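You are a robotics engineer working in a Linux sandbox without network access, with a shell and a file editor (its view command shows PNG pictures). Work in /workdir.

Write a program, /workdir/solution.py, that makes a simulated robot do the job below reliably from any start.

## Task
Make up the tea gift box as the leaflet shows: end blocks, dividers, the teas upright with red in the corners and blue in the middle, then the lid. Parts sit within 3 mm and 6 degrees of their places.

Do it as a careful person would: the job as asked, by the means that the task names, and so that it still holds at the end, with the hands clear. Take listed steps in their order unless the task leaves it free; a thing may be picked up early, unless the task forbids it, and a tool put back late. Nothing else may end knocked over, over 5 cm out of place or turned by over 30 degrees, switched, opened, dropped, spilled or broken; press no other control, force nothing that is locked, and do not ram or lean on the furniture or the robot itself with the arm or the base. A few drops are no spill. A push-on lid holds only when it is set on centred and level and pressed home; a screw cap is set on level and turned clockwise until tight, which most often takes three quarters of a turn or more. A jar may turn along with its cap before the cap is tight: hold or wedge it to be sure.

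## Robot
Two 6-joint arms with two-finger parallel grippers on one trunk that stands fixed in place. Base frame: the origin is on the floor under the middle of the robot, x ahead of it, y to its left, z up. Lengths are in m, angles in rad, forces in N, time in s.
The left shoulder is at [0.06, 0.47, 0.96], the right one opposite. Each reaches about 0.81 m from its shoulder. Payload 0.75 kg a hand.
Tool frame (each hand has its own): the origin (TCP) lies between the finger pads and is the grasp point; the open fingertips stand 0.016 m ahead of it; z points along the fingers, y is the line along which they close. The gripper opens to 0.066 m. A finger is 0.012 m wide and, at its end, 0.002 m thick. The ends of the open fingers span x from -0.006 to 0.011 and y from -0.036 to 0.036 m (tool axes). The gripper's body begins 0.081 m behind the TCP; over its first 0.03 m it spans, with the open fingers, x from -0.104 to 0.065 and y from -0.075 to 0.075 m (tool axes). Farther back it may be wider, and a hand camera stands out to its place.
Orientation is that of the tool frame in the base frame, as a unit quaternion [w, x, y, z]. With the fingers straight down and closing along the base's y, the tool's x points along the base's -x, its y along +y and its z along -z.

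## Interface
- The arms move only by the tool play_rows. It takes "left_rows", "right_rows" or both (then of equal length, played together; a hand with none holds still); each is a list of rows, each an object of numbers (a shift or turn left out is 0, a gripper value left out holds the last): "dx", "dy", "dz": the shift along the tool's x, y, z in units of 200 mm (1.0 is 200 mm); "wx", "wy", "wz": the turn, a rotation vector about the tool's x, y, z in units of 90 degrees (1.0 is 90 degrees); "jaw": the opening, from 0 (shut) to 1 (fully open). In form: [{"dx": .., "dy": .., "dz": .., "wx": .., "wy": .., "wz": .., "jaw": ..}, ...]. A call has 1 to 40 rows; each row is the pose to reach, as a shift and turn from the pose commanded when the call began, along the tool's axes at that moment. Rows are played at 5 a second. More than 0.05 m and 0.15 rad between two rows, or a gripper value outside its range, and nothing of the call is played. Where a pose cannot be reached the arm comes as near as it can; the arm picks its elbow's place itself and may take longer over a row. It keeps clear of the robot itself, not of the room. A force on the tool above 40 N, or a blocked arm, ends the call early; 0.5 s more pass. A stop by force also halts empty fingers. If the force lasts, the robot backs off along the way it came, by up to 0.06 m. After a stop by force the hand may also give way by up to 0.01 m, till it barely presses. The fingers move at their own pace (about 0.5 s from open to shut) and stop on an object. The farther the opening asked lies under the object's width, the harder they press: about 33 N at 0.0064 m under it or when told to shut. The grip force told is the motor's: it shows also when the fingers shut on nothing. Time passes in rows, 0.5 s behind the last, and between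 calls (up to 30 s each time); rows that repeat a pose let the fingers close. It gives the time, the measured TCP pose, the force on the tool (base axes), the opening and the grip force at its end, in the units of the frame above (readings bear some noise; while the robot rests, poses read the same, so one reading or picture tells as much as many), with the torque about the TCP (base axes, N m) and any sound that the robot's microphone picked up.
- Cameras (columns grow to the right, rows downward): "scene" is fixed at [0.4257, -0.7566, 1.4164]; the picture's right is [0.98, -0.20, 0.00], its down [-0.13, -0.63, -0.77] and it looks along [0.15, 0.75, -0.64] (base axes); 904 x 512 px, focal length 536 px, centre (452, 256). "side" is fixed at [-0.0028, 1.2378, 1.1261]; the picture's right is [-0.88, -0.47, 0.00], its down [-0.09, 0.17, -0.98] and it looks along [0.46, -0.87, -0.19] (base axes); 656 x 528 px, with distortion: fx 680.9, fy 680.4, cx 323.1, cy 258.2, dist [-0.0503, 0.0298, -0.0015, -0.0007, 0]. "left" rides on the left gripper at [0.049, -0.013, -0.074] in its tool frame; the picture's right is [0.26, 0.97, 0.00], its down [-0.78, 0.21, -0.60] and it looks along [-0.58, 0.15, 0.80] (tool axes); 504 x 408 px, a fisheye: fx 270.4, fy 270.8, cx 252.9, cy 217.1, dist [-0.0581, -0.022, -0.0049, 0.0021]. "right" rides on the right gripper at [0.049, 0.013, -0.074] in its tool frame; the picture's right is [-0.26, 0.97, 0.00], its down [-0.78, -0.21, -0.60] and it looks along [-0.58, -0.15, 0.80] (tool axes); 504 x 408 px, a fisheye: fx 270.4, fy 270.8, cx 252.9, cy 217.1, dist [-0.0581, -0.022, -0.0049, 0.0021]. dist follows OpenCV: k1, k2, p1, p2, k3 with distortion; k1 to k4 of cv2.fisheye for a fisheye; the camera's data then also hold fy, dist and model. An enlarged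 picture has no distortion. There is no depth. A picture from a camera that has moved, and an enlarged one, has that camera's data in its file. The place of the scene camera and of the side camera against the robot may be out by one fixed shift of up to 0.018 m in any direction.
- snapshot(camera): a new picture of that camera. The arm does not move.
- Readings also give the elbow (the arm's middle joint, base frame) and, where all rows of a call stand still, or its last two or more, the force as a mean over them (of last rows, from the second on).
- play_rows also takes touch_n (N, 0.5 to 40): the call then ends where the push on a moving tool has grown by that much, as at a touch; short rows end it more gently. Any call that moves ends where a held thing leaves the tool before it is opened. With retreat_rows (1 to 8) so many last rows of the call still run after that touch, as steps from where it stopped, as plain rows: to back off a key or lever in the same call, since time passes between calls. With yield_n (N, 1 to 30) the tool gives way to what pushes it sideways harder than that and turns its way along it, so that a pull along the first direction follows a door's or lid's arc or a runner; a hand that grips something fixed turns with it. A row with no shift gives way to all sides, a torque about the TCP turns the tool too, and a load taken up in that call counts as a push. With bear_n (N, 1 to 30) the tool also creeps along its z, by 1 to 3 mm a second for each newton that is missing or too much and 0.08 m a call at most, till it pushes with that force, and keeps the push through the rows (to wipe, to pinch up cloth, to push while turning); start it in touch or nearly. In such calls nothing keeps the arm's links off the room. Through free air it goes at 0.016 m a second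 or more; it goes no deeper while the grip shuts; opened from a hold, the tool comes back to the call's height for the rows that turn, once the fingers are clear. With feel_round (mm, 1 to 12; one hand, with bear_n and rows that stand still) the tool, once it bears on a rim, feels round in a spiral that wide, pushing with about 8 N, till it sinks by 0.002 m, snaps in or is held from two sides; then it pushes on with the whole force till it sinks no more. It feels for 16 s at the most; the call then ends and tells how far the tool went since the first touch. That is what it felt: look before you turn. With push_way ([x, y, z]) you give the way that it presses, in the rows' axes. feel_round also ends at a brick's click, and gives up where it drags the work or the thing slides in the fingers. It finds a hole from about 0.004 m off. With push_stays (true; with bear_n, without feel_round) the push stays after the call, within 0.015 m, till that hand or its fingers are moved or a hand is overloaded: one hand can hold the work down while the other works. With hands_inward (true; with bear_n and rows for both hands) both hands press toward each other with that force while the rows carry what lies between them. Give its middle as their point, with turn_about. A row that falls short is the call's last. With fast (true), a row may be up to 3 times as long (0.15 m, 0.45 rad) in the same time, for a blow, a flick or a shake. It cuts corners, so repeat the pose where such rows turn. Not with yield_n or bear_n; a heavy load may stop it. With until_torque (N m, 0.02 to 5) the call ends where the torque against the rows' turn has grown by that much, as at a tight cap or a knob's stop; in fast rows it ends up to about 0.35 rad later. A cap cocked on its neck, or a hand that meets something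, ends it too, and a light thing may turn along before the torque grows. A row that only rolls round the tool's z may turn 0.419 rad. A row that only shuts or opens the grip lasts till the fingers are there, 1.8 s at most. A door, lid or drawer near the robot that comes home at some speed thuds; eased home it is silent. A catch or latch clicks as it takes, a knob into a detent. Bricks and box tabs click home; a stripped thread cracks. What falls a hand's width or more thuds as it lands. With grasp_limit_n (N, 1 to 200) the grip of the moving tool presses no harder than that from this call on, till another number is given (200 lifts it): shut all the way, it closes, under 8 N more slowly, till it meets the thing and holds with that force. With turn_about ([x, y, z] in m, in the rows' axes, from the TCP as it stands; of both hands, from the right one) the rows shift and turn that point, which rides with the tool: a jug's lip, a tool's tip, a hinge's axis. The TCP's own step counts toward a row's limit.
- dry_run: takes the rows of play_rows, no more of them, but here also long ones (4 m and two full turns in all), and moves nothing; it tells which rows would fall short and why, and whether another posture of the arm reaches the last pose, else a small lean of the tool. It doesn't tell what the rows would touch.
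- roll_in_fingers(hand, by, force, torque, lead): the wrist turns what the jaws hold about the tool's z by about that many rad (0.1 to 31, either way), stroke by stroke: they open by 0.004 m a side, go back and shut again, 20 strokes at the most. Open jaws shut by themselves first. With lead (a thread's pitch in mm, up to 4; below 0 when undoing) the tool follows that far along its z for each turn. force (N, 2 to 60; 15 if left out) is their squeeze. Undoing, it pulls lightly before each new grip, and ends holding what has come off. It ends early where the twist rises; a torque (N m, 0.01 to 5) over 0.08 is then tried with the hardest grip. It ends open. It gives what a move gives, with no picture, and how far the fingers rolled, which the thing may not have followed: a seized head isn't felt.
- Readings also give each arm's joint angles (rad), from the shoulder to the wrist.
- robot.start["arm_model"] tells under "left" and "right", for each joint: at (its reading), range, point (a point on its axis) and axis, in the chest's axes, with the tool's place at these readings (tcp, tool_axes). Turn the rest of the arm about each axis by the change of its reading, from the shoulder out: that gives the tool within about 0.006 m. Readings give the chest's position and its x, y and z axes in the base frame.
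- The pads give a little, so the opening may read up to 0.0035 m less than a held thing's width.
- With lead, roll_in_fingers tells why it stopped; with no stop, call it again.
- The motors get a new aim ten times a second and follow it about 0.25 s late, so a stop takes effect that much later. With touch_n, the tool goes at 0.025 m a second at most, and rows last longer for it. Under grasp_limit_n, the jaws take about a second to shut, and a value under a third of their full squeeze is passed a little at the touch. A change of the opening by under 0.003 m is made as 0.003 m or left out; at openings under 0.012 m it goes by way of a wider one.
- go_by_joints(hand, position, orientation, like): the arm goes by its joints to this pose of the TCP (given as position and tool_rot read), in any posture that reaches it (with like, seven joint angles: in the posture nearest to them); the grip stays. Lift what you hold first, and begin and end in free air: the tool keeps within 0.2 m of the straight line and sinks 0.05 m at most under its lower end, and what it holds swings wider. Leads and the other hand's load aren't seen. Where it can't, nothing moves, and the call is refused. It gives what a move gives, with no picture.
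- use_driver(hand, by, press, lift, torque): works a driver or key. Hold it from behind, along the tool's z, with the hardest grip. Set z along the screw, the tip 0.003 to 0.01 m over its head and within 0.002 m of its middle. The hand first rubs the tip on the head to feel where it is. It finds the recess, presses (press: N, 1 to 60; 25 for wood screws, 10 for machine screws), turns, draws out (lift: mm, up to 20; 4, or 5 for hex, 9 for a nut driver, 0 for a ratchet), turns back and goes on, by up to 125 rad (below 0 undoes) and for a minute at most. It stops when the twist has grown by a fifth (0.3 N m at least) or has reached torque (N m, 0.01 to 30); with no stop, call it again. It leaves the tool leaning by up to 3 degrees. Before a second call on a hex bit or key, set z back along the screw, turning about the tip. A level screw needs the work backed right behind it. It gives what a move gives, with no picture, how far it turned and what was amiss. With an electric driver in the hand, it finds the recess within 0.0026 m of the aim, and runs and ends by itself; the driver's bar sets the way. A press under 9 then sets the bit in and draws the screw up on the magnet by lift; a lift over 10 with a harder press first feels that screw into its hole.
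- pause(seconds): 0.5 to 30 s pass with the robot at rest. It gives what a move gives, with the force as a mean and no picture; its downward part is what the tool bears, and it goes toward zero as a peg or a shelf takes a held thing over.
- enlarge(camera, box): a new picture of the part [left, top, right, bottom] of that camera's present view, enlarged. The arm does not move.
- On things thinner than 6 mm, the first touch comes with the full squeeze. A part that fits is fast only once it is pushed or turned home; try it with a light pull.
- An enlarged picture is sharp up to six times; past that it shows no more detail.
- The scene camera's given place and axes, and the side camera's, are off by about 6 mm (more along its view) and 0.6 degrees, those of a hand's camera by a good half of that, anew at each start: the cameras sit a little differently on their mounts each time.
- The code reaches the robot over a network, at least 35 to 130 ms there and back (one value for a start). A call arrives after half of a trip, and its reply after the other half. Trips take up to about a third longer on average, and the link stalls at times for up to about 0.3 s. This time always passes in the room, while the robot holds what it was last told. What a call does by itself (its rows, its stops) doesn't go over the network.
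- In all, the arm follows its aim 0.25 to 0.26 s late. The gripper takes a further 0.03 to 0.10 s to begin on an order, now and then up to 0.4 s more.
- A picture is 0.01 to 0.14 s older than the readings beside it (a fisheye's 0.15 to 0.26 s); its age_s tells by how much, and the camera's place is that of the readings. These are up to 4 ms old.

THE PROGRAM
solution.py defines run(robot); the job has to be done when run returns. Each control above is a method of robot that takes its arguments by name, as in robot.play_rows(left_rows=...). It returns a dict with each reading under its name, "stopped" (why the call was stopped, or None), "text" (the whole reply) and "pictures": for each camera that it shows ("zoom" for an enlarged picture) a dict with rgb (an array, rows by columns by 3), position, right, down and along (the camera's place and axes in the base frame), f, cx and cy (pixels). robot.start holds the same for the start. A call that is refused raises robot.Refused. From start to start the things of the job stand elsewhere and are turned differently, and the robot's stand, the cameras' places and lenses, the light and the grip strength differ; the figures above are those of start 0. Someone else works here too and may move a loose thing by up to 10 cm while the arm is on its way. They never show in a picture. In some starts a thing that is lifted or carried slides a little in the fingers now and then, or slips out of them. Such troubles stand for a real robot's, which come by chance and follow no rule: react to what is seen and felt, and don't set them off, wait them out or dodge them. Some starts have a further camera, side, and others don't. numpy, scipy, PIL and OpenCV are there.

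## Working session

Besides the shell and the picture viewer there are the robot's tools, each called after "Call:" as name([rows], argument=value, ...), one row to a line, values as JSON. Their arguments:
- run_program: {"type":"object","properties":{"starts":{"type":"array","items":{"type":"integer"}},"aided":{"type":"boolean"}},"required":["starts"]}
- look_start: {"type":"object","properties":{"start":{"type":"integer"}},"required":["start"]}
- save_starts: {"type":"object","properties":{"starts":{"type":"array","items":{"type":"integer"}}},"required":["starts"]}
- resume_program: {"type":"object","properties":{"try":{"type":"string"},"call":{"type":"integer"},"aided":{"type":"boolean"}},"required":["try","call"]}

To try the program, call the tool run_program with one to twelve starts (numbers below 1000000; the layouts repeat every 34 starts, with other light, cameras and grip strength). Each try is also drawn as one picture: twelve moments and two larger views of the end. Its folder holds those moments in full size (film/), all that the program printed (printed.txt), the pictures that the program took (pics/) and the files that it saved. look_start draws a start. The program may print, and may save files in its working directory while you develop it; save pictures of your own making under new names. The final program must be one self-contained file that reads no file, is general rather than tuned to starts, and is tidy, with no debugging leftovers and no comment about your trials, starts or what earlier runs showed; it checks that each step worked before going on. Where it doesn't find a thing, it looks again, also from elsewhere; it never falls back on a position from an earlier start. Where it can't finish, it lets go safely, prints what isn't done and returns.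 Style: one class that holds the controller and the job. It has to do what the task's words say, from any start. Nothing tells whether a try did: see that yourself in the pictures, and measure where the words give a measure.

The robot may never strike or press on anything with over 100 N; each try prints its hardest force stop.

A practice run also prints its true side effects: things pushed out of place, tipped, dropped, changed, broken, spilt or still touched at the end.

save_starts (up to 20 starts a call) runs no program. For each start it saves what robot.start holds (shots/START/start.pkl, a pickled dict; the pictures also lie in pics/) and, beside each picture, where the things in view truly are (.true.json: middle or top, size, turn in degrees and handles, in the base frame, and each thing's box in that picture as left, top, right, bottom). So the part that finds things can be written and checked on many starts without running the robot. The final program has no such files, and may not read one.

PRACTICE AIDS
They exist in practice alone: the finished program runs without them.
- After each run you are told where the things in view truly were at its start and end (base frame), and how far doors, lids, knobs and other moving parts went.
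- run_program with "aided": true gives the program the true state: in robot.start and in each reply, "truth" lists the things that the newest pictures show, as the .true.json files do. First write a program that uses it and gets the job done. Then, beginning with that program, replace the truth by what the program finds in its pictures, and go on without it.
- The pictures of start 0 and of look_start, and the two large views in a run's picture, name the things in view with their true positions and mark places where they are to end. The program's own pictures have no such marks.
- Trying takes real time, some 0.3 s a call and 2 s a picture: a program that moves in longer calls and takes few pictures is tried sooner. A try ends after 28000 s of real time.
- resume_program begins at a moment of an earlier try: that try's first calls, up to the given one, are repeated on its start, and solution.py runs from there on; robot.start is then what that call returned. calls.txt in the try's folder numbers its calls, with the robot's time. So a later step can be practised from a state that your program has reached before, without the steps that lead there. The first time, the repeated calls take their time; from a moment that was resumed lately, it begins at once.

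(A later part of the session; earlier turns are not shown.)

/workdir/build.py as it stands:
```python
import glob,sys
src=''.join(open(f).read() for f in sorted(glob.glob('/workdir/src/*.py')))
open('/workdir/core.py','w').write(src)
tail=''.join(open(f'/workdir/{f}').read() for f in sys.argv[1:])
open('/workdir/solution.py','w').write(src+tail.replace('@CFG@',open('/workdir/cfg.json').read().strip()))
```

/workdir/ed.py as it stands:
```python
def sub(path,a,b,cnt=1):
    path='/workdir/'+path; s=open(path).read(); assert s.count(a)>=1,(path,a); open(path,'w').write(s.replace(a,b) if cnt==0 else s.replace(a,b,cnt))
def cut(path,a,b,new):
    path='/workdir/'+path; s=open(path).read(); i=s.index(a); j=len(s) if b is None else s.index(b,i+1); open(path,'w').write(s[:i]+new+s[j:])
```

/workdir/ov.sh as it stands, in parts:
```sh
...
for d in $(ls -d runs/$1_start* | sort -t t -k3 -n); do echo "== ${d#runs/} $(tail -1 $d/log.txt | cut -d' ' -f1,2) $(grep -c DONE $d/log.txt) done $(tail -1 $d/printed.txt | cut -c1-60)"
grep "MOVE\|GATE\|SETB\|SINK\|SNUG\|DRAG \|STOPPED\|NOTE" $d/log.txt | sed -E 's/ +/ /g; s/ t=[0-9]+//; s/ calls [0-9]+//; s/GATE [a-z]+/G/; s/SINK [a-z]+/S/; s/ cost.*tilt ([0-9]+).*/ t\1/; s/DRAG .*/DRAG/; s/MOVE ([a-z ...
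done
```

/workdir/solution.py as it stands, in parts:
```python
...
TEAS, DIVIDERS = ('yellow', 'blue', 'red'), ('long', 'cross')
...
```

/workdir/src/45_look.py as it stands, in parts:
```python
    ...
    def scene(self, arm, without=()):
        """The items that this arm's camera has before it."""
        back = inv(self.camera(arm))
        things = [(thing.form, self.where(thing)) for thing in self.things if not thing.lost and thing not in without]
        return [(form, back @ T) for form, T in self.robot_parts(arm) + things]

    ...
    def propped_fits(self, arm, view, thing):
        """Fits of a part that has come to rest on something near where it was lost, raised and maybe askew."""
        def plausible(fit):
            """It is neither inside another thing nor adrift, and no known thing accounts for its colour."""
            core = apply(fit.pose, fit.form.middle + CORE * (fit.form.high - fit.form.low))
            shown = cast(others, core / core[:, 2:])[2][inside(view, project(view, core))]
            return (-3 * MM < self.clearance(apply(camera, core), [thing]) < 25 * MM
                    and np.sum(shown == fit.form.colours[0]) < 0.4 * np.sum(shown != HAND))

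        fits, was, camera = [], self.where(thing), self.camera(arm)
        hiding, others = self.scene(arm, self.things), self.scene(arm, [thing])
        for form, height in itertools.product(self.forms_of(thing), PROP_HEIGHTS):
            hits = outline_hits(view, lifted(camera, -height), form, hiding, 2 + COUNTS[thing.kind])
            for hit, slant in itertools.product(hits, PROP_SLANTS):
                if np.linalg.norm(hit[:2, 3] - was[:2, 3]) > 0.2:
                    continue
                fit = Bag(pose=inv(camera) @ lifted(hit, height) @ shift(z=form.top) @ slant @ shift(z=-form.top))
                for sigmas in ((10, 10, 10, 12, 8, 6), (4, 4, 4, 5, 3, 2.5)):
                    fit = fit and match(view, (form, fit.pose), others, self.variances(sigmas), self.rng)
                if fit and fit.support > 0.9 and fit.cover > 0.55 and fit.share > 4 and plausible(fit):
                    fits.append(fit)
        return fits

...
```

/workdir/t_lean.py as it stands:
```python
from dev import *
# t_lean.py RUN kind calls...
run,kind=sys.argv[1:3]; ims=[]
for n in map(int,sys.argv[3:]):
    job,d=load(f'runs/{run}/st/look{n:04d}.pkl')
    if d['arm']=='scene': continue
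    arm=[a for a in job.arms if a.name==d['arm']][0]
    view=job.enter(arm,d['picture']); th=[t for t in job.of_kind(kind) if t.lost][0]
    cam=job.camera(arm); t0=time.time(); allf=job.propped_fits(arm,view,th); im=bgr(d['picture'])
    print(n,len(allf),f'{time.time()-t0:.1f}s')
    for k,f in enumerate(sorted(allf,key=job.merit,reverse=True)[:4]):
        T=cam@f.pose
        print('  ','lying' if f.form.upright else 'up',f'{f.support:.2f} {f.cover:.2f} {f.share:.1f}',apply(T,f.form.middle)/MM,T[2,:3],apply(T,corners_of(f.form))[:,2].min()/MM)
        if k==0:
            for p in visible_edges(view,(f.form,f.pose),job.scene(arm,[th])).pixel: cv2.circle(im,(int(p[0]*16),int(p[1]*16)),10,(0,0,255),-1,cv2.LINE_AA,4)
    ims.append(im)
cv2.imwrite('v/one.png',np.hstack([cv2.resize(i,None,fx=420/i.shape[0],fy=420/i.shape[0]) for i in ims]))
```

Call:
run_program(starts=[190,191,193,195,196,197,199,200,201,194])

```text
start 190: the program ran to its end; ended at 1282 s after 1265 calls; force stops 0; side effects: none; picture: runs/054_start190/film.png
truly, at the start (base frame, m): tea gift box middle [0.378, -0.144, 0.76], turned -87.0 degrees; grooved end block middle [0.515, -0.288, 0.768], turned 78.0 degrees; grooved end block middle [0.556, -0.667, 0.768], turned -44.0 degrees; long divider middle [0.301, 0.058, 0.768], turned -83.0 degrees; cross divider middle [0.332, 0.062, 0.768], turned -83.0 degrees; long divider middle [0.364, 0.066, 0.768], turned -83.0 degrees; cross divider middle [0.396, 0.07, 0.768], turned -83.0 degrees; little tea carton middle [0.532, -0.382, 0.766], turned -114.0 degrees; tea tube middle [0.349, -0.528, 0.766], turned 85.0 degrees; little tea carton middle [0.54, -0.202, 0.766], turned -19.0 degrees; tea tube middle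 [0.439, -0.605, 0.766], turned -16.0 degrees; little tea carton middle [0.602, -0.543, 0.766], turned -122.0 degrees; tea tube middle [0.61, -0.2, 0.766], turned -89.0 degrees; little tea carton middle [0.409, -0.417, 0.766], turned -57.0 degrees; tea tube middle [0.482, -0.529, 0.766], turned 2.0 degrees; little tea carton middle [0.325, -0.401, 0.766], turned 126.0 degrees
truly, at the end (base frame, m): tea gift box middle [0.381, -0.141, 0.76], turned -88.0 degrees; grooved end block middle [0.378, -0.064, 0.772], turned 92.0 degrees; grooved end block middle [0.384, -0.218, 0.772], turned -87.0 degrees; long divider middle [0.358, -0.141, 0.762], turned -88.0 degrees; cross divider middle [0.38, -0.117, 0.762], turned -177.0 degrees; long divider middle [0.405, -0.139, 0.762], turned -88.0 degrees; cross divider middle [0.382, -0.163, 0.762], turned -177.0 degrees; little tea carton middle [0.426, -0.092, 0.77], turned 3.0 degrees; tea tube middle [0.334, -0.142, 0.77], turned 123.0 degrees; little tea carton middle [0.43, -0.186, 0.77], turned 2.0 degrees; tea tube middle [0.378, -0.094, 0.77], turned 39.0 degrees; little tea carton middle [0.382, -0.139, 0.77], turned -87.0 degrees; tea tube middle [0.428, -0.137, 0.77], turned -101.0 degrees; little tea carton middle [0.336, -0.189, 0.77], turned 2.0 degrees; tea tube middle [0.384, -0.188, 0.77], turned 65.0 degrees; little tea carton middle [0.332, -0.094, 0.77], turned -178.0 degrees
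Setback: spilt on purpose
Setback: spilt on purpose
Setback: spilt on purpose
The gift box is made up.

start 191: the program ran to its end; ended at 2931 s after 2057 calls; force stops 0; side effects: tea lid on the floor; picture: runs/054_start191/film.png
truly, at the start (base frame, m): tea gift box middle [0.49, 0.121, 0.76], turned -103.0 degrees; grooved end block middle [0.515, -0.031, 0.768], turned -94.0 degrees; grooved end block middle [0.634, -0.103, 0.768], turned -87.0 degrees; long divider middle [0.285, 0.411, 0.768], turned -91.0 degrees; cross divider middle [0.317, 0.411, 0.768], turned -91.0 degrees; long divider middle [0.349, 0.41, 0.768], turned -91.0 degrees; cross divider middle [0.381, 0.41, 0.768], turned -91.0 degrees; little tea carton middle [0.453, -0.149, 0.766], turned -177.0 degrees; tea tube middle [0.512, -0.212, 0.766], turned 78.0 degrees; little tea carton middle [0.698, -0.335, 0.766], turned -165.0 degrees; tea tube middle [0.607, -0.271, 0.766], turned 5.0 degrees; little tea carton middle [0.383, -0.26, 0.766], turned 43.0 degrees; tea tube middle [0.378, -0.184, 0.766], turned 127.0 degrees; little tea carton middle [0.318, 0.035, 0.766], turned -45.0 degrees; tea tube middle [0.641, 0.026, 0.766], turned 32.0 degrees; little tea carton middle [0.499, -0.28, 0.766], turned 104.0 degrees
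truly, at the end (base frame, m): tea gift box middle [0.36, -0.027, 0.76], turned -84.0 degrees; grooved end block middle [0.369, -0.104, 0.772], turned -84.0 degrees; grooved end block middle [0.351, 0.049, 0.772], turned 97.0 degrees; long divider middle [0.337, -0.031, 0.762], turned -84.0 degrees; cross divider middle [0.358, -0.005, 0.762], turned 8.0 degrees; long divider middle [0.383, -0.025, 0.762], turned -84.0 degrees; cross divider middle [0.363, -0.051, 0.762], turned 7.0 degrees; little tea carton middle [0.412, -0.071, 0.77], turned -174.0 degrees; tea tube middle [0.366, -0.074, 0.77], turned 137.0 degrees; little tea carton middle [0.401, 0.025, 0.77], turned -84.0 degrees; tea tube middle [0.357, 0.018, 0.77], turned 70.0 degrees; little tea carton middle [0.359, -0.027, 0.77], turned 7.0 degrees; tea tube middle [0.315, -0.033, 0.77], turned 119.0 degrees; little tea carton middle [0.31, 0.014, 0.77], turned -84.0 degrees; tea tube middle [0.407, -0.023, 0.77], turned -15.0 degrees; little tea carton middle [0.319, -0.08, 0.77], turned -83.0 degrees
Setback: spilt on purpose
Setback: spilt on purpose
Setback: spilt on purpose
Setback: the lid does not lie in its place
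Setback: the lid does not lie in its place
Setback: the lid does not lie in its place
Setback: the lid does not lie in its place
Setback: the lid does not lie in its place
Setback: the lid does not lie in its place
Setback: the lid does not lie in its place
Setback: the lid does not lie in its place
Not done, not in its place: lid

start 193: the program ran to its end; ended at 1441 s after 1268 calls; force stops 0; side effects: none; picture: runs/054_start193/film.png
truly, at the start (base frame, m): tea gift box middle [0.448, 0.064, 0.76], turned -71.0 degrees; grooved end block middle [0.649, 0.008, 0.768], turned -7.0 degrees; grooved end block middle [0.603, -0.105, 0.768], turned -89.0 degrees; long divider middle [0.353, 0.377, 0.768], turned -100.0 degrees; cross divider middle [0.385, 0.372, 0.768], turned -100.0 degrees; long divider middle [0.416, 0.366, 0.768], turned -100.0 degrees; cross divider middle [0.448, 0.361, 0.768], turned -100.0 degrees; little tea carton middle [0.374, -0.342, 0.766], turned -82.0 degrees; tea tube middle [0.587, -0.278, 0.766], turned 106.0 degrees; little tea carton middle [0.589, -0.181, 0.766], turned -111.0 degrees; tea tube middle [0.368, -0.109, 0.766], turned 141.0 degrees; little tea carton middle [0.712, -0.427, 0.766], turned -70.0 degrees; tea tube middle [0.52, -0.377, 0.766], turned -100.0 degrees; little tea carton middle [0.736, -0.228, 0.766], turned -15.0 degrees; tea tube middle [0.387, -0.241, 0.766], turned -5.0 degrees; little tea carton middle [0.522, -0.266, 0.766], turned -93.0 degrees
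truly, at the end (base frame, m): tea gift box middle [0.412, -0.05, 0.76], turned 100.0 degrees; grooved end block middle [0.424, -0.126, 0.772], turned -80.0 degrees; grooved end block middle [0.4, 0.026, 0.772], turned 99.0 degrees; long divider middle [0.389, -0.055, 0.762], turned 99.0 degrees; cross divider middle [0.416, -0.073, 0.762], turned 11.0 degrees; long divider middle [0.435, -0.046, 0.762], turned 99.0 degrees; cross divider middle [0.408, -0.027, 0.762], turned 11.0 degrees; little tea carton middle [0.373, -0.105, 0.77], turned 10.0 degrees; tea tube middle [0.457, -0.042, 0.77], turned 124.0 degrees; little tea carton middle [0.465, -0.086, 0.77], turned -79.0 degrees; tea tube middle [0.366, -0.058, 0.77], turned 127.0 degrees; little tea carton middle [0.412, -0.05, 0.77], turned 10.0 degrees; tea tube middle [0.418, -0.096, 0.77], turned -47.0 degrees; little tea carton middle [0.45, 0.005, 0.77], turned 9.0 degrees; tea tube middle [0.403, -0.003, 0.77], turned 174.0 degrees; little tea carton middle [0.358, -0.012, 0.77], turned 100.0 degrees
Setback: spilt on purpose
Setback: spilt on purpose
Setback: spilt on purpose
The gift box is made up.

start 195: the program ran to its end; ended at 1366 s after 1285 calls; force stops 0; side effects: none; picture: runs/054_start195/film.png
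truly, at the start (base frame, m): tea gift box middle [0.489, 0.178, 0.76], turned -3.0 degrees; grooved end block middle [0.519, -0.011, 0.768], turned -95.0 degrees; grooved end block middle [0.51, -0.083, 0.768], turned 106.0 degrees; long divider middle [0.314, 0.408, 0.768], turned -93.0 degrees; cross divider middle [0.346, 0.407, 0.768], turned -93.0 degrees; long divider middle [0.378, 0.405, 0.768], turned -93.0 degrees; cross divider middle [0.41, 0.404, 0.768], turned -93.0 degrees; little tea carton middle [0.424, -0.403, 0.766], turned -17.0 degrees; tea tube middle [0.518, 0.046, 0.766], turned -96.0 degrees; little tea carton middle [0.647, 0.105, 0.766], turned -59.0 degrees; tea tube middle [0.307, 0.012, 0.766], turned -8.0 degrees; little tea carton middle [0.386, -0.224, 0.766], turned -67.0 degrees; tea tube middle [0.699, -0.286, 0.766], turned 2.0 degrees; little tea carton middle [0.661, -0.073, 0.766], turned -50.0 degrees; tea tube middle [0.304, -0.068, 0.766], turned 8.0 degrees; little tea carton middle [0.523, -0.224, 0.766], turned 114.0 degrees
truly, at the end (base frame, m): tea gift box middle [0.47, -0.036, 0.76], turned 47.0 degrees; grooved end block middle [0.523, 0.021, 0.772], turned 47.0 degrees; grooved end block middle [0.417, -0.092, 0.772], turned -133.0 degrees; long divider middle [0.453, -0.02, 0.762], turned 47.0 degrees; cross divider middle [0.454, -0.053, 0.762], turned -44.0 degrees; long divider middle [0.486, -0.052, 0.762], turned 46.0 degrees; cross divider middle [0.486, -0.019, 0.762], turned -44.0 degrees; little tea carton middle [0.405, -0.036, 0.77], turned 46.0 degrees; tea tube middle [0.503, -0.068, 0.77], turned 8.0 degrees; little tea carton middle [0.469, 0.03, 0.77], turned -43.0 degrees; tea tube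 middle [0.438, -0.069, 0.77], turned -28.0 degrees; little tea carton middle [0.471, -0.037, 0.77], turned -45.0 degrees; tea tube middle [0.501, -0.003, 0.77], turned 35.0 degrees; little tea carton middle [0.537, -0.034, 0.77], turned -43.0 degrees; tea tube middle [0.436, -0.002, 0.77], turned 32.0 degrees; little tea carton middle [0.472, -0.103, 0.77], turned 137.0 degrees
Setback: spilt on purpose
Setback: spilt on purpose
Setback: spilt on purpose
The gift box is made up.

start 196: the program ran to its end; ended at 979 s after 737 calls; force stops 0; side effects: none; picture: runs/054_start196/film.png
truly, at the start (base frame, m): tea gift box middle [0.386, 0.159, 0.76], turned 63.0 degrees; grooved end block middle [0.534, -0.049, 0.768], turned -103.0 degrees; grooved end block middle [0.531, -0.279, 0.768], turned 117.0 degrees; long divider middle [0.321, 0.424, 0.768], turned -93.0 degrees; cross divider middle [0.353, 0.422, 0.768], turned -93.0 degrees; long divider middle [0.384, 0.42, 0.768], turned -93.0 degrees; cross divider middle [0.416, 0.419, 0.768], turned -93.0 degrees; little tea carton middle [0.353, -0.019, 0.766], turned 62.0 degrees; tea tube middle [0.402, -0.198, 0.766], turned -107.0 degrees; little tea carton middle [0.621, -0.408, 0.766], turned 25.0 degrees; tea tube middle [0.33, -0.099, 0.766], turned -106.0 degrees; little tea carton middle [0.562, -0.167, 0.766], turned -79.0 degrees; tea tube middle [0.637, 0.101, 0.766], turned -169.0 degrees; little tea carton middle [0.331, -0.168, 0.766], turned -163.0 degrees; tea tube middle [0.561, 0.034, 0.766], turned -7.0 degrees; little tea carton middle [0.447, -0.419, 0.766], turned 74.0 degrees
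truly, at the end (base frame, m): tea gift box middle [0.388, 0.024, 0.76], turned 73.0 degrees; grooved end block middle [0.366, -0.05, 0.772], turned -107.0 degrees; grooved end block middle [0.411, 0.098, 0.772], turned 73.0 degrees; long divider middle [0.412, 0.018, 0.762], turned -107.0 degrees; cross divider middle [0.396, 0.048, 0.762], turned 163.0 degrees; long divider middle [0.366, 0.032, 0.762], turned -107.0 degrees; cross divider middle [0.382, 0.002, 0.762], turned 163.0 degrees; little tea carton middle [0.339, -0.246, 0.766], turned 82.0 degrees; tea tube middle [0.447, -0.017, 0.806], turned -75.0 degrees; little tea carton middle [0.621, -0.408, 0.766], turned 25.0 degrees; tea tube middle [0.375, -0.021, 0.77], turned -94.0 degrees; little tea carton middle [0.389, 0.026, 0.77], turned -17.0 degrees; tea tube middle [0.637, 0.101, 0.766], turned -169.0 degrees; little tea carton middle [0.331, -0.168, 0.766], turned -163.0 degrees; tea tube middle [0.561, 0.034, 0.766], turned -7.0 degrees; little tea carton middle [0.447, -0.419, 0.766], turned 74.0 degrees
Setback: spilt on purpose
Setback: it is not seen which way round the yellow stands
Setback: it is not seen which way round the yellow stands
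Setback: it is not seen which way round the yellow stands
Setback: it is not seen which way round the yellow stands
Setback: it is not seen which way round the yellow stands
Setback: it is not seen which way round the yellow stands
Setback: it is not seen which way round the yellow stands
Setback: it is not seen which way round the yellow stands
Not done, not in its place: yellow, yellow, yellow, red, red, red, red, lid

start 197: the program ran to its end; ended at 1427 s after 1235 calls; force stops 0; side effects: none; picture: runs/054_start197/film.png
truly, at the start (base frame, m): tea gift box middle [0.613, 0.191, 0.76], turned 97.0 degrees; grooved end block middle [0.575, 0.037, 0.768], turned -116.0 degrees; grooved end block middle [0.6, -0.068, 0.768], turned 82.0 degrees; long divider middle [0.32, 0.298, 0.768], turned -97.0 degrees; cross divider middle [0.352, 0.294, 0.768], turned -97.0 degrees; long divider middle [0.383, 0.29, 0.768], turned -97.0 degrees; cross divider middle [0.415, 0.286, 0.768], turned -97.0 degrees; little tea carton middle [0.318, -0.364, 0.766], turned 61.0 degrees; tea tube middle [0.3, 0.002, 0.766], turned 36.0 degrees; little tea carton middle [0.395, -0.091, 0.766], turned -12.0 degrees; tea tube middle [0.425, -0.171, 0.766], turned -10.0 degrees; little tea carton middle [0.343, -0.187, 0.766], turned 8.0 degrees; tea tube middle [0.418, 0.134, 0.766], turned -12.0 degrees; little tea carton middle [0.476, -0.358, 0.766], turned -165.0 degrees; tea tube middle [0.451, 0.044, 0.766], turned 109.0 degrees; little tea carton middle [0.335, -0.291, 0.766], turned 36.0 degrees
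truly, at the end (base frame, m): tea gift box middle [0.446, 0.035, 0.76], turned -26.0 degrees; grooved end block middle [0.516, 0.001, 0.772], turned -26.0 degrees; grooved end block middle [0.377, 0.069, 0.772], turned 154.0 degrees; long divider middle [0.436, 0.014, 0.762], turned 154.0 degrees; cross divider middle [0.425, 0.045, 0.762], turned -116.0 degrees; long divider middle [0.456, 0.056, 0.762], turned 154.0 degrees; cross divider middle [0.467, 0.025, 0.762], turned -116.0 degrees; little tea carton middle [0.423, 0.098, 0.77], turned 64.0 degrees; tea tube middle [0.465, 0.078, 0.77], turned -5.0 degrees; little tea carton middle [0.508, 0.056, 0.77], turned 64.0 degrees; tea tube middle [0.425, -0.007, 0.77], turned 2.0 degrees; little tea carton middle [0.446, 0.036, 0.77], turned 154.0 degrees; tea tube middle [0.489, 0.014, 0.77], turned -55.0 degrees; little tea carton middle [0.384, 0.014, 0.77], turned -118.0 degrees; tea tube middle [0.403, 0.055, 0.77], turned 99.0 degrees; little tea carton middle [0.469, -0.027, 0.77], turned 154.0 degrees
Setback: the box has moved
Setback: spilt on purpose
Setback: spilt on purpose
Setback: the yellow has moved
Setback: spilt on purpose
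The gift box is made up.

start 199: the program ran to its end; ended at 1463 s after 1309 calls; force stops 0; side effects: none; picture: runs/054_start199/film.png
truly, at the start (base frame, m): tea gift box middle [0.39, 0.046, 0.76], turned -40.0 degrees; grooved end block middle [0.621, 0.049, 0.768], turned -180.0 degrees; grooved end block middle [0.638, -0.421, 0.768], turned -115.0 degrees; long divider middle [0.306, 0.265, 0.768], turned -76.0 degrees; cross divider middle [0.337, 0.273, 0.768], turned -76.0 degrees; long divider middle [0.368, 0.28, 0.768], turned -76.0 degrees; cross divider middle [0.399, 0.288, 0.768], turned -76.0 degrees; little tea carton middle [0.44, -0.276, 0.766], turned -172.0 degrees; tea tube middle [0.571, -0.515, 0.766], turned -100.0 degrees; little tea carton middle [0.433, -0.515, 0.766], turned 57.0 degrees; tea tube middle [0.426, -0.405, 0.766], turned 153.0 degrees; little tea carton middle [0.619, -0.16, 0.766], turned 156.0 degrees; tea tube middle [0.641, -0.288, 0.766], turned 167.0 degrees; little tea carton middle [0.476, -0.204, 0.766], turned 26.0 degrees; tea tube middle [0.314, -0.145, 0.766], turned -100.0 degrees; little tea carton middle [0.736, -0.304, 0.766], turned -109.0 degrees
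truly, at the end (base frame, m): tea gift box middle [0.415, -0.043, 0.76], turned -16.0 degrees; grooved end block middle [0.341, -0.022, 0.772], turned 164.0 degrees; grooved end block middle [0.49, -0.064, 0.772], turned -16.0 degrees; long divider middle [0.423, -0.021, 0.762], turned -16.0 degrees; cross divider middle [0.393, -0.038, 0.762], turned -107.0 degrees; long divider middle [0.409, -0.066, 0.762], turned -16.0 degrees; cross divider middle [0.438, -0.05, 0.762], turned -107.0 degrees; little tea carton middle [0.356, -0.075, 0.77], turned 165.0 degrees; tea tube middle [0.371, -0.03, 0.77], turned -94.0 degrees; little tea carton middle [0.382, 0.015, 0.77], turned -16.0 degrees; tea tube middle [0.428, 0.002, 0.77], turned 122.0 degrees; little tea carton middle [0.416, -0.044, 0.77], turned 165.0 degrees; tea tube middle [0.46, -0.056, 0.77], turned 151.0 degrees; little tea carton middle [0.447, -0.101, 0.77], turned -16.0 degrees; tea tube middle [0.403, -0.088, 0.77], turned -115.0 degrees; little tea carton middle [0.474, -0.011, 0.77], turned -16.0 degrees
Setback: the blue does not go in
Setback: spilt on purpose
Setback: the yellow is not seen where it should be
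Setback: spilt on purpose
Setback: it is not seen which way round the red stands
Setback: it is not seen which way round the red stands
Setback: spilt on purpose
The gift box is made up.

start 200: the program ran to its end; ended at 1369 s after 1254 calls; force stops 0; side effects: none; picture: runs/054_start200/film.png
truly, at the start (base frame, m): tea gift box middle [0.407, 0.007, 0.76], turned 78.0 degrees; grooved end block middle [0.586, 0.059, 0.768], turned 89.0 degrees; grooved end block middle [0.413, -0.159, 0.768], turned 101.0 degrees; long divider middle [0.31, 0.288, 0.768], turned -95.0 degrees; cross divider middle [0.342, 0.285, 0.768], turned -95.0 degrees; long divider middle [0.373, 0.282, 0.768], turned -95.0 degrees; cross divider middle [0.405, 0.279, 0.768], turned -95.0 degrees; little tea carton middle [0.453, -0.226, 0.766], turned -58.0 degrees; tea tube middle [0.361, -0.281, 0.766], turned -90.0 degrees; little tea carton middle [0.482, -0.384, 0.766], turned -155.0 degrees; tea tube middle [0.478, -0.498, 0.766], turned -115.0 degrees; little tea carton middle [0.641, -0.121, 0.766], turned 105.0 degrees; tea tube middle [0.544, -0.057, 0.766], turned -23.0 degrees; little tea carton middle [0.533, -0.287, 0.766], turned 33.0 degrees; tea tube middle [0.524, -0.177, 0.766], turned 83.0 degrees; little tea carton middle [0.342, -0.397, 0.766], turned 144.0 degrees
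truly, at the end (base frame, m): tea gift box middle [0.397, -0.024, 0.76], turned 50.0 degrees; grooved end block middle [0.447, 0.036, 0.772], turned 50.0 degrees; grooved end block middle [0.348, -0.084, 0.772], turned -130.0 degrees; long divider middle [0.416, -0.038, 0.762], turned -130.0 degrees; cross divider middle [0.383, -0.041, 0.762], turned -40.0 degrees; long divider middle [0.38, -0.008, 0.762], turned -130.0 degrees; cross divider middle [0.413, -0.005, 0.762], turned -39.0 degrees; little tea carton middle [0.332, -0.028, 0.77], turned -40.0 degrees; tea tube middle [0.368, -0.06, 0.77], turned -84.0 degrees; little tea carton middle [0.404, -0.09, 0.77], turned -130.0 degrees; tea tube middle [0.361, 0.005, 0.77], turned -102.0 degrees; little tea carton middle [0.398, -0.025, 0.77], turned 140.0 degrees; tea tube middle [0.427, 0.012, 0.77], turned -32.0 degrees; little tea carton middle [0.464, -0.016, 0.77], turned 50.0 degrees; tea tube middle [0.434, -0.052, 0.77], turned 137.0 degrees; little tea carton middle [0.391, 0.042, 0.77], turned 140.0 degrees
Setback: spilt on purpose
Setback: spilt on purpose
Setback: it is not seen which way round the yellow stands
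Setback: spilt on purpose
The gift box is made up.

start 201: the program ran to its end; ended at 1632 s after 1179 calls; force stops 0; side effects: none; picture: runs/054_start201/film.png
truly, at the start (base frame, m): tea gift box middle [0.561, 0.018, 0.76], turned -89.0 degrees; grooved end block middle [0.7, 0.144, 0.768], turned -175.0 degrees; grooved end block middle [0.569, -0.224, 0.768], turned -96.0 degrees; long divider middle [0.348, 0.291, 0.768], turned -79.0 degrees; cross divider middle [0.379, 0.297, 0.768], turned -79.0 degrees; long divider middle [0.411, 0.303, 0.768], turned -79.0 degrees; cross divider middle [0.442, 0.309, 0.768], turned -79.0 degrees; little tea carton middle [0.375, -0.44, 0.766], turned 77.0 degrees; tea tube middle [0.627, -0.164, 0.766], turned 47.0 degrees; little tea carton middle [0.529, -0.301, 0.766], turned 89.0 degrees; tea tube middle [0.581, -0.477, 0.766], turned -32.0 degrees; little tea carton middle [0.365, -0.162, 0.766], turned 105.0 degrees; tea tube middle [0.527, -0.12, 0.766], turned -130.0 degrees; little tea carton middle [0.362, 0.036, 0.766], turned -144.0 degrees; tea tube middle [0.774, -0.352, 0.766], turned 162.0 degrees; little tea carton middle [0.662, -0.479, 0.766], turned -171.0 degrees
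truly, at the end (base frame, m): tea gift box middle [0.413, -0.014, 0.76], turned -84.0 degrees; grooved end block middle [0.405, 0.063, 0.772], turned 96.0 degrees; grooved end block middle [0.421, -0.091, 0.772], turned -84.0 degrees; long divider middle [0.436, -0.012, 0.762], turned -84.0 degrees; cross divider middle [0.411, 0.01, 0.762], turned 5.0 degrees; long divider middle [0.39, -0.016, 0.762], turned -84.0 degrees; cross divider middle [0.416, -0.037, 0.762], turned 5.0 degrees; little tea carton middle [0.372, -0.067, 0.77], turned -174.0 degrees; tea tube middle [0.459, -0.01, 0.77], turned 61.0 degrees; little tea carton middle [0.464, -0.058, 0.77], turned -174.0 degrees; tea tube middle [0.368, -0.019, 0.77], turned -59.0 degrees; little tea carton middle [0.412, -0.014, 0.77], turned 96.0 degrees; tea tube middle [0.418, -0.061, 0.77], turned -56.0 degrees; little tea carton middle [0.361, 0.029, 0.77], turned -175.0 degrees; tea tube middle [0.409, 0.033, 0.77], turned -130.0 degrees; little tea carton middle [0.365, -0.079, 0.826], turned -105.0 degrees
Setback: the box has moved
Setback: the block is not seen where it should be
Setback: spilt on purpose
Setback: spilt on purpose
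Setback: spilt on purpose
Setback: the red is not seen where it should be
Setback: it is not seen which way round the red stands
Setback: it is not seen which way round the red stands
Setback: the red is not seen where it should be
Setback: it is not seen which way round the red stands
Setback: it is not seen which way round the red stands
Setback: it is not seen which way round the red stands
Setback: the red is not seen where it should be
Not done, not in its place: red, lid

start 194: the program ran to its end; ended at 1235 s after 1196 calls; force stops 0; side effects: none; picture: runs/054_start194/film.png
truly, at the start (base frame, m): tea gift box middle [0.49, 0.12, 0.76], turned -90.0 degrees; grooved end block middle [0.329, 0.047, 0.768], turned 128.0 degrees; grooved end block middle [0.527, -0.032, 0.768], turned 69.0 degrees; long divider middle [0.304, 0.374, 0.768], turned -96.0 degrees; cross divider middle [0.335, 0.371, 0.768], turned -96.0 degrees; long divider middle [0.367, 0.368, 0.768], turned -96.0 degrees; cross divider middle [0.399, 0.364, 0.768], turned -96.0 degrees; little tea carton middle [0.575, -0.145, 0.766], turned -89.0 degrees; tea tube middle [0.608, -0.352, 0.766], turned 8.0 degrees; little tea carton middle [0.62, 0.07, 0.766], turned -149.0 degrees; tea tube middle [0.334, -0.069, 0.766], turned 56.0 degrees; little tea carton middle [0.403, -0.295, 0.766], turned 53.0 degrees; tea tube middle [0.514, -0.387, 0.766], turned -146.0 degrees; little tea carton middle [0.285, -0.149, 0.766], turned 24.0 degrees; tea tube middle [0.579, -0.263, 0.766], turned -60.0 degrees; little tea carton middle [0.421, -0.11, 0.766], turned -55.0 degrees
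truly, at the end (base frame, m): tea gift box middle [0.414, 0.028, 0.76], turned -19.0 degrees; grooved end block middle [0.34, 0.053, 0.772], turned 161.0 degrees; grooved end block middle [0.487, 0.002, 0.772], turned -19.0 degrees; long divider middle [0.421, 0.05, 0.762], turned -19.0 degrees; cross divider middle [0.391, 0.035, 0.762], turned -109.0 degrees; long divider middle [0.406, 0.006, 0.762], turned -19.0 degrees; cross divider middle [0.435, 0.02, 0.762], turned -108.0 degrees; little tea carton middle [0.386, 0.088, 0.77], turned -19.0 degrees; tea tube middle [0.428, 0.071, 0.77], turned 43.0 degrees; little tea carton middle [0.443, -0.033, 0.77], turned -111.0 degrees; tea tube middle [0.37, 0.043, 0.77], turned 88.0 degrees; little tea carton middle [0.413, 0.027, 0.77], turned 71.0 degrees; tea tube middle [0.399, -0.016, 0.77], turned -112.0 degrees; little tea carton middle [0.475, 0.058, 0.77], turned 71.0 degrees; tea tube middle [0.458, 0.011, 0.77], turned -87.0 degrees; little tea carton middle [0.353, -0.002, 0.77], turned -109.0 degrees
Setback: spilt on purpose
Setback: spilt on purpose
Setback: spilt on purpose
The gift box is made up.
```

```bash
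cd /workdir; for s in 190 191 193 195 196 197 199 200 201 194; do echo "== $s"; grep "NOTE spill\|NOTE propped\|SETBACK\|SIDE\|MOVE.*\(UP\|TURN\|None\)" runs/054_start$s/log.txt | awk '/NOTE spill/{f=1} f' | sed -E 's/ t=[0-9]+//; s/ +/ /g' | grep -v "on purpose" | cut -c1-120 | head -14; done
```

```text
== 190
#85 NOTE spill block [-49.57 26.88 80.39]
#93 NOTE propped block 17 lying 0.96 0.97 7.2 [-66.19 5.61 41.38] [0.39 0.18 0.9 ]
#96 SIDE block [ 0.37 -0.08] 44 evidence inf
#96 MOVE block right place TURN cost 27.8 tilt 0 [ 0.37 -0.08]
#120 MOVE block right place UP cost 21.5 tilt 34 [ 0.4 -0.3]
#148 MOVE block right place UP cost 21.6 tilt 41 [ 0.4 -0.32]
#175 SIDE block [ 0.32 -0.63] -147 evidence 5.5
#566 NOTE spill yellow [-38.06 -35.23 81.22]
#574 NOTE propped yellow 20 up 0.99 0.96 7.5 [-35.91 -36.38 70.17] [-0.01 -0.01 1. ]
#577 SIDE yellow [ 0.34 -0.12] -0 evidence inf
#577 MOVE yellow right place None cost 3.7 tilt 0 [ 0.34 -0.12]
#1192 NOTE spill lid [16.67 3.53 77.6 ]
#1200 NOTE propped lid 11 up 0.97 0.86 20.0 [19.06 6.46 87.4 ] [0.06 0.03 1. ]
#1200 MOVE lid right place None cost 3.7 tilt 0 [ 0.38 -0.17]
== 191
#470 NOTE spill blue [-51.05 -38.39 77.85]
#478 NOTE propped blue 11 lying 0.97 1.06 9.6 [-14.13 -53.91 51.54] [-0.04 0.04 1. ]
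#481 SIDE blue [ 0.41 -0.04] 98 evidence 3.4
#481 MOVE blue left place UP cost 22.7 tilt 41 [ 0.41 -0.04]
#754 MOVE yellow left place None cost 10.2 tilt 49 [0.64 0.02]
#852 NOTE spill red [ 2.18 19.09 78.46]
#860 NOTE propped red 6 up 0.98 1.46 10.0 [ 6.3 24.3 89.97] [ 0.01 -0. 1. ]
#863 SIDE red [ 0.33 -0.03] 23 evidence inf
#863 MOVE red right place None cost 3.9 tilt 7 [ 0.33 -0.03]
#1227 NOTE spill lid [18.41 64.52 77.45]
#1335 SETBACK the lid does not lie in its place
#1438 SETBACK the lid does not lie in its place
#1541 SETBACK the lid does not lie in its place
#1644 SETBACK the lid does not lie in its place
== 193
#146 NOTE spill block [-81.73 35.53 77.65]
#155 NOTE propped block 1 up 0.91 0.61 6.5 [-73.67 29.72 67.87] [-0.34 0.14 0.93]
#158 SIDE block [0.33 0.06] 159 evidence -3.3
#158 MOVE block left place None cost 3.7 tilt 0 [0.33 0.06]
#451 MOVE yellow right place None cost 3.9 tilt 0 [ 0.36 -0.11]
#717 NOTE spill yellow [-11.81 44.27 74.36]
#725 NOTE propped yellow 8 up 0.99 0.94 7.6 [-45.75 45.82 80.64] [0. 0.65 0.76]
#728 SIDE yellow [ 0.37 -0.08] 8 evidence inf
#728 MOVE yellow right place None cost 4.1 tilt 7 [ 0.37 -0.08]
#942 NOTE spill red [-78.71 62.29 79.82]
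#950 NOTE propped red 12 up 0.99 1.62 7.8 [-80.56 62.29 91.31] [-0.01 -0.01 1. ]
#953 SIDE red [ 0.36 -0.14] 20 evidence inf
#953 MOVE red right place None cost 3.6 tilt 0 [ 0.36 -0.14]
#1097 MOVE red right place None cost 17.7 tilt 39 [ 0.73 -0.23]
== 195
#606 NOTE spill yellow [ 6.35 21.93 78.59]
#615 NOTE propped yellow 22 lying 1.00 0.91 6.9 [-5.54 47.7 70.23] [0.2 0.01 0.98]
#618 SIDE yellow [ 0.43 -0. ] 137 evidence 4.8
#618 MOVE yellow left place UP cost 20.7 tilt 41 [ 0.43 -0. ]
#985 NOTE spill red [-36.29 -48.02 79.84]
#993 NOTE propped red 1 up 0.98 1.62 6.6 [-43.28 -44.8 104.49] [ 0.29 -0.04 0.96]
#996 SIDE red [ 0.48 -0.1 ] 52 evidence inf
#996 MOVE red right place None cost 3.8 tilt 7 [ 0.48 -0.1 ]
#1210 NOTE spill lid [-36.9 15.67 78.66]
#1219 NOTE propped lid 11 up 0.97 0.85 20.0 [-48.06 30.66 78.73] [ 0.27 -0.24 0.93]
#1219 MOVE lid right place None cost 3.9 tilt 7 [ 0.42 -0.05]
== 196
#621 NOTE spill yellow [-24.46 -67.15 77.82]
#638 SETBACK it is not seen which way round the yellow stands
#652 SETBACK it is not seen which way round the yellow stands
#666 SETBACK it is not seen which way round the yellow stands
#680 SETBACK it is not seen which way round the yellow stands
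#694 SETBACK it is not seen which way round the yellow stands
#708 SETBACK it is not seen which way round the yellow stands
#722 SETBACK it is not seen which way round the yellow stands
#736 SETBACK it is not seen which way round the yellow stands
== 197
#61 NOTE spill block [53.73 10.9 80.57]
#69 NOTE propped block 24 lying 0.96 0.97 8.0 [23.35 24.17 40.14] [-0.18 -0.19 0.96]
#72 SIDE block [0.59 0.24] 152 evidence inf
#72 MOVE block left place TURN cost 27.9 tilt 0 [0.59 0.24]
#95 MOVE block left place UP cost 21.5 tilt 34 [0.45 0.49]
#119 MOVE block left place UP cost 21.6 tilt 34 [0.43 0.5 ]
#146 SIDE block [0.4 0.51] -19 evidence 6.0
#190 MOVE block right place None cost 9.7 tilt 28 [ 0.6 -0.06]
#475 MOVE yellow left place None cost 4.1 tilt 14 [0.45 0.05]
#497 MOVE yellow left place None cost 3.8 tilt 0 [0.42 0.14]
#614 NOTE spill yellow [15.21 40.66 73.98]
#622 NOTE propped yellow 34 lying 0.98 0.96 6.8 [ 9. 44.69 72.24] [-0.34 0.01 0.94]
#625 SIDE yellow [ 0.44 -0. ] 149 evidence -4.0
#625 MOVE yellow right place UP cost 28.5 tilt 44 [ 0.44 -0. ]
== 199
#586 NOTE spill yellow [80.69 60.81 81.95]
#594 NOTE propped yellow 9 up 1.00 0.94 7.5 [80.93 61.07 87.41] [-0.01 -0.01 1. ]
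#597 SIDE yellow [ 0.34 -0.07] 8 evidence inf
#597 MOVE yellow right place None cost 3.6 tilt 7 [ 0.34 -0.07]
#745 SETBACK the yellow is not seen where it should be
#765 SIDE yellow [ 0.61 -0.23] 22 evidence inf
#951 NOTE spill red [54.22 38.06 75.39]
#959 NOTE propped red 4 lying 0.96 1.51 7.0 [44.59 37.3 90.96] [ 0.42 -0.13 0.9 ]
#962 SIDE red [ 0.38 -0.05] 74 evidence 0.4
#968 SIDE red [ 0.38 -0.05] 73 evidence 0.9
#968 SETBACK it is not seen which way round the red stands
#972 NOTE propped red 4 lying 0.97 1.54 5.9 [44.76 36.68 88.97] [ 0.4 -0.12 0.91]
#975 SIDE red [ 0.38 -0.05] 75 evidence 0.6
#981 SIDE red [ 0.38 -0.05] 73 evidence 0.7
== 200
#100 NOTE spill block [ 14.61 -18.99 81.89]
#108 NOTE propped block 21 lying 0.94 0.98 7.1 [27.08 1.83 37.67] [0.26 0.17 0.95]
#111 SIDE block [0.42 0.04] 32 evidence inf
#111 MOVE block right place TURN cost 28.3 tilt 17 [0.42 0.04]
#135 MOVE block right place TURN cost 28.3 tilt 17 [ 0.66 -0.33]
#163 MOVE block right place TURN cost 28.2 tilt 17 [ 0.66 -0.32]
#191 MOVE block right place TURN cost 27.9 tilt 17 [ 0.65 -0.41]
#215 MOVE block right place TURN cost 28.1 tilt 17 [ 0.65 -0.36]
#245 MOVE block right place UP cost 21.5 tilt 34 [ 0.64 -0.37]
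#275 MOVE block right place UP cost 21.8 tilt 41 [ 0.63 -0.35]
#301 SIDE block [ 0.33 -0.13] 37 evidence -4.7
#795 NOTE spill yellow [61.47 61.95 77.19]
#804 NOTE propped yellow 8 up 0.97 0.92 7.5 [41.4 57.67 79.61] [0.48 0.24 0.84]
#813 SETBACK it is not seen which way round the yellow stands
== 201
#530 NOTE spill yellow [54.82 12.35 77.2 ]
#539 NOTE propped yellow 33 up 1.00 0.95 6.9 [43.04 5.77 75.56] [0.13 0.37 0.92]
#542 SIDE yellow [0.41 0.04] 11 evidence inf
#542 MOVE yellow right place None cost 3.9 tilt 7 [0.41 0.04]
#737 NOTE spill yellow [-38.86 48.58 80.54]
#745 NOTE propped yellow 5 up 0.98 1.00 7.4 [-49.2 50.67 68.1 ] [0.08 0.35 0.93]
#748 SIDE yellow [ 0.37 -0.06] 14 evidence inf
#748 MOVE yellow right place None cost 3.8 tilt 0 [ 0.37 -0.06]
#1006 NOTE spill red [-60.37 54.34 80.23]
#1014 NOTE propped red 2 up 0.94 0.59 5.0 [-52.43 13.66 81.44] [0.16 0.14 0.98]
#1017 SIDE red [ 0.42 -0.07] 5 evidence inf
#1017 MOVE red right place None cost 3.7 tilt 7 [ 0.42 -0.07]
#1022 SETBACK the red is not seen where it should be
#1039 NOTE propped red 4 lying 0.94 0.56 6.9 [ 8.61 49.56 70.21] [-0.29 -0.01 0.96]
== 194
#606 NOTE spill yellow [ 6.23 3.6 80.29]
#614 NOTE propped yellow 3 up 0.97 0.95 7.6 [ 6.24 2.54 86.97] [-0.01 -0. 1. ]
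#617 SIDE yellow [0.39 0.03] 15 evidence inf
#617 MOVE yellow left place None cost 4.0 tilt 14 [0.39 0.03]
#952 NOTE spill red [-9.61 -9.53 82.11]
#961 NOTE propped red 15 up 1.00 1.50 10.0 [ -6.27 -13.19 91.81] [ 0.01 -0.01 1. ]
#964 SIDE red [0.41 0.04] 37 evidence inf
#964 MOVE red left place None cost 4.1 tilt 14 [0.41 0.04]
#1111 NOTE spill lid [-60.08 -49.77 76.71]
#1132 NOTE propped lid 8 up 1.00 0.89 11.2 [-69.56 -54.65 66.35] [-0.32 -0.17 0.93]
#1132 MOVE lid left place None cost 4.8 tilt 14 [0.48 0.06]
```

```bash
cd /workdir; echo '{}' > cfg.json; cat > /tmp/e6.py <<'E'
from ed import *
sub('src/45_look.py','''                if fit and fit.support > 0.9 and fit.cover > 0.55 and fit.share > 4 and plausible(fit):
''','''                if fit and fit.support > 0.9 and fit.cover > least_cover and fit.share > 4 and plausible(fit):
''')
sub('src/45_look.py','''        hiding, others = self.scene(arm, self.things), self.scene(arm, [thing])
''','''        hiding, others = self.scene(arm, self.things), self.scene(arm, [thing])
        least_cover = 0.75 if thing.kind in TEAS else 0.55
''')
E
PYTHONPATH=. python /tmp/e6.py; python build.py
if python -c "import solution" && timeout 60 python t_lean.py 050_start180 block 79 | grep -q lying; then echo NEW BUILD OK; else cp old/solution_051.py solution.py; echo FELL BACK; fi
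python t_unused.py; grep -c "^class " solution.py; grep -n "open(\|pickle\|CFG\|spill" solution.py; cp solution.py old/solution_055.py
```

```text
NEW BUILD OK
meth __init__
func run
long []
1
```

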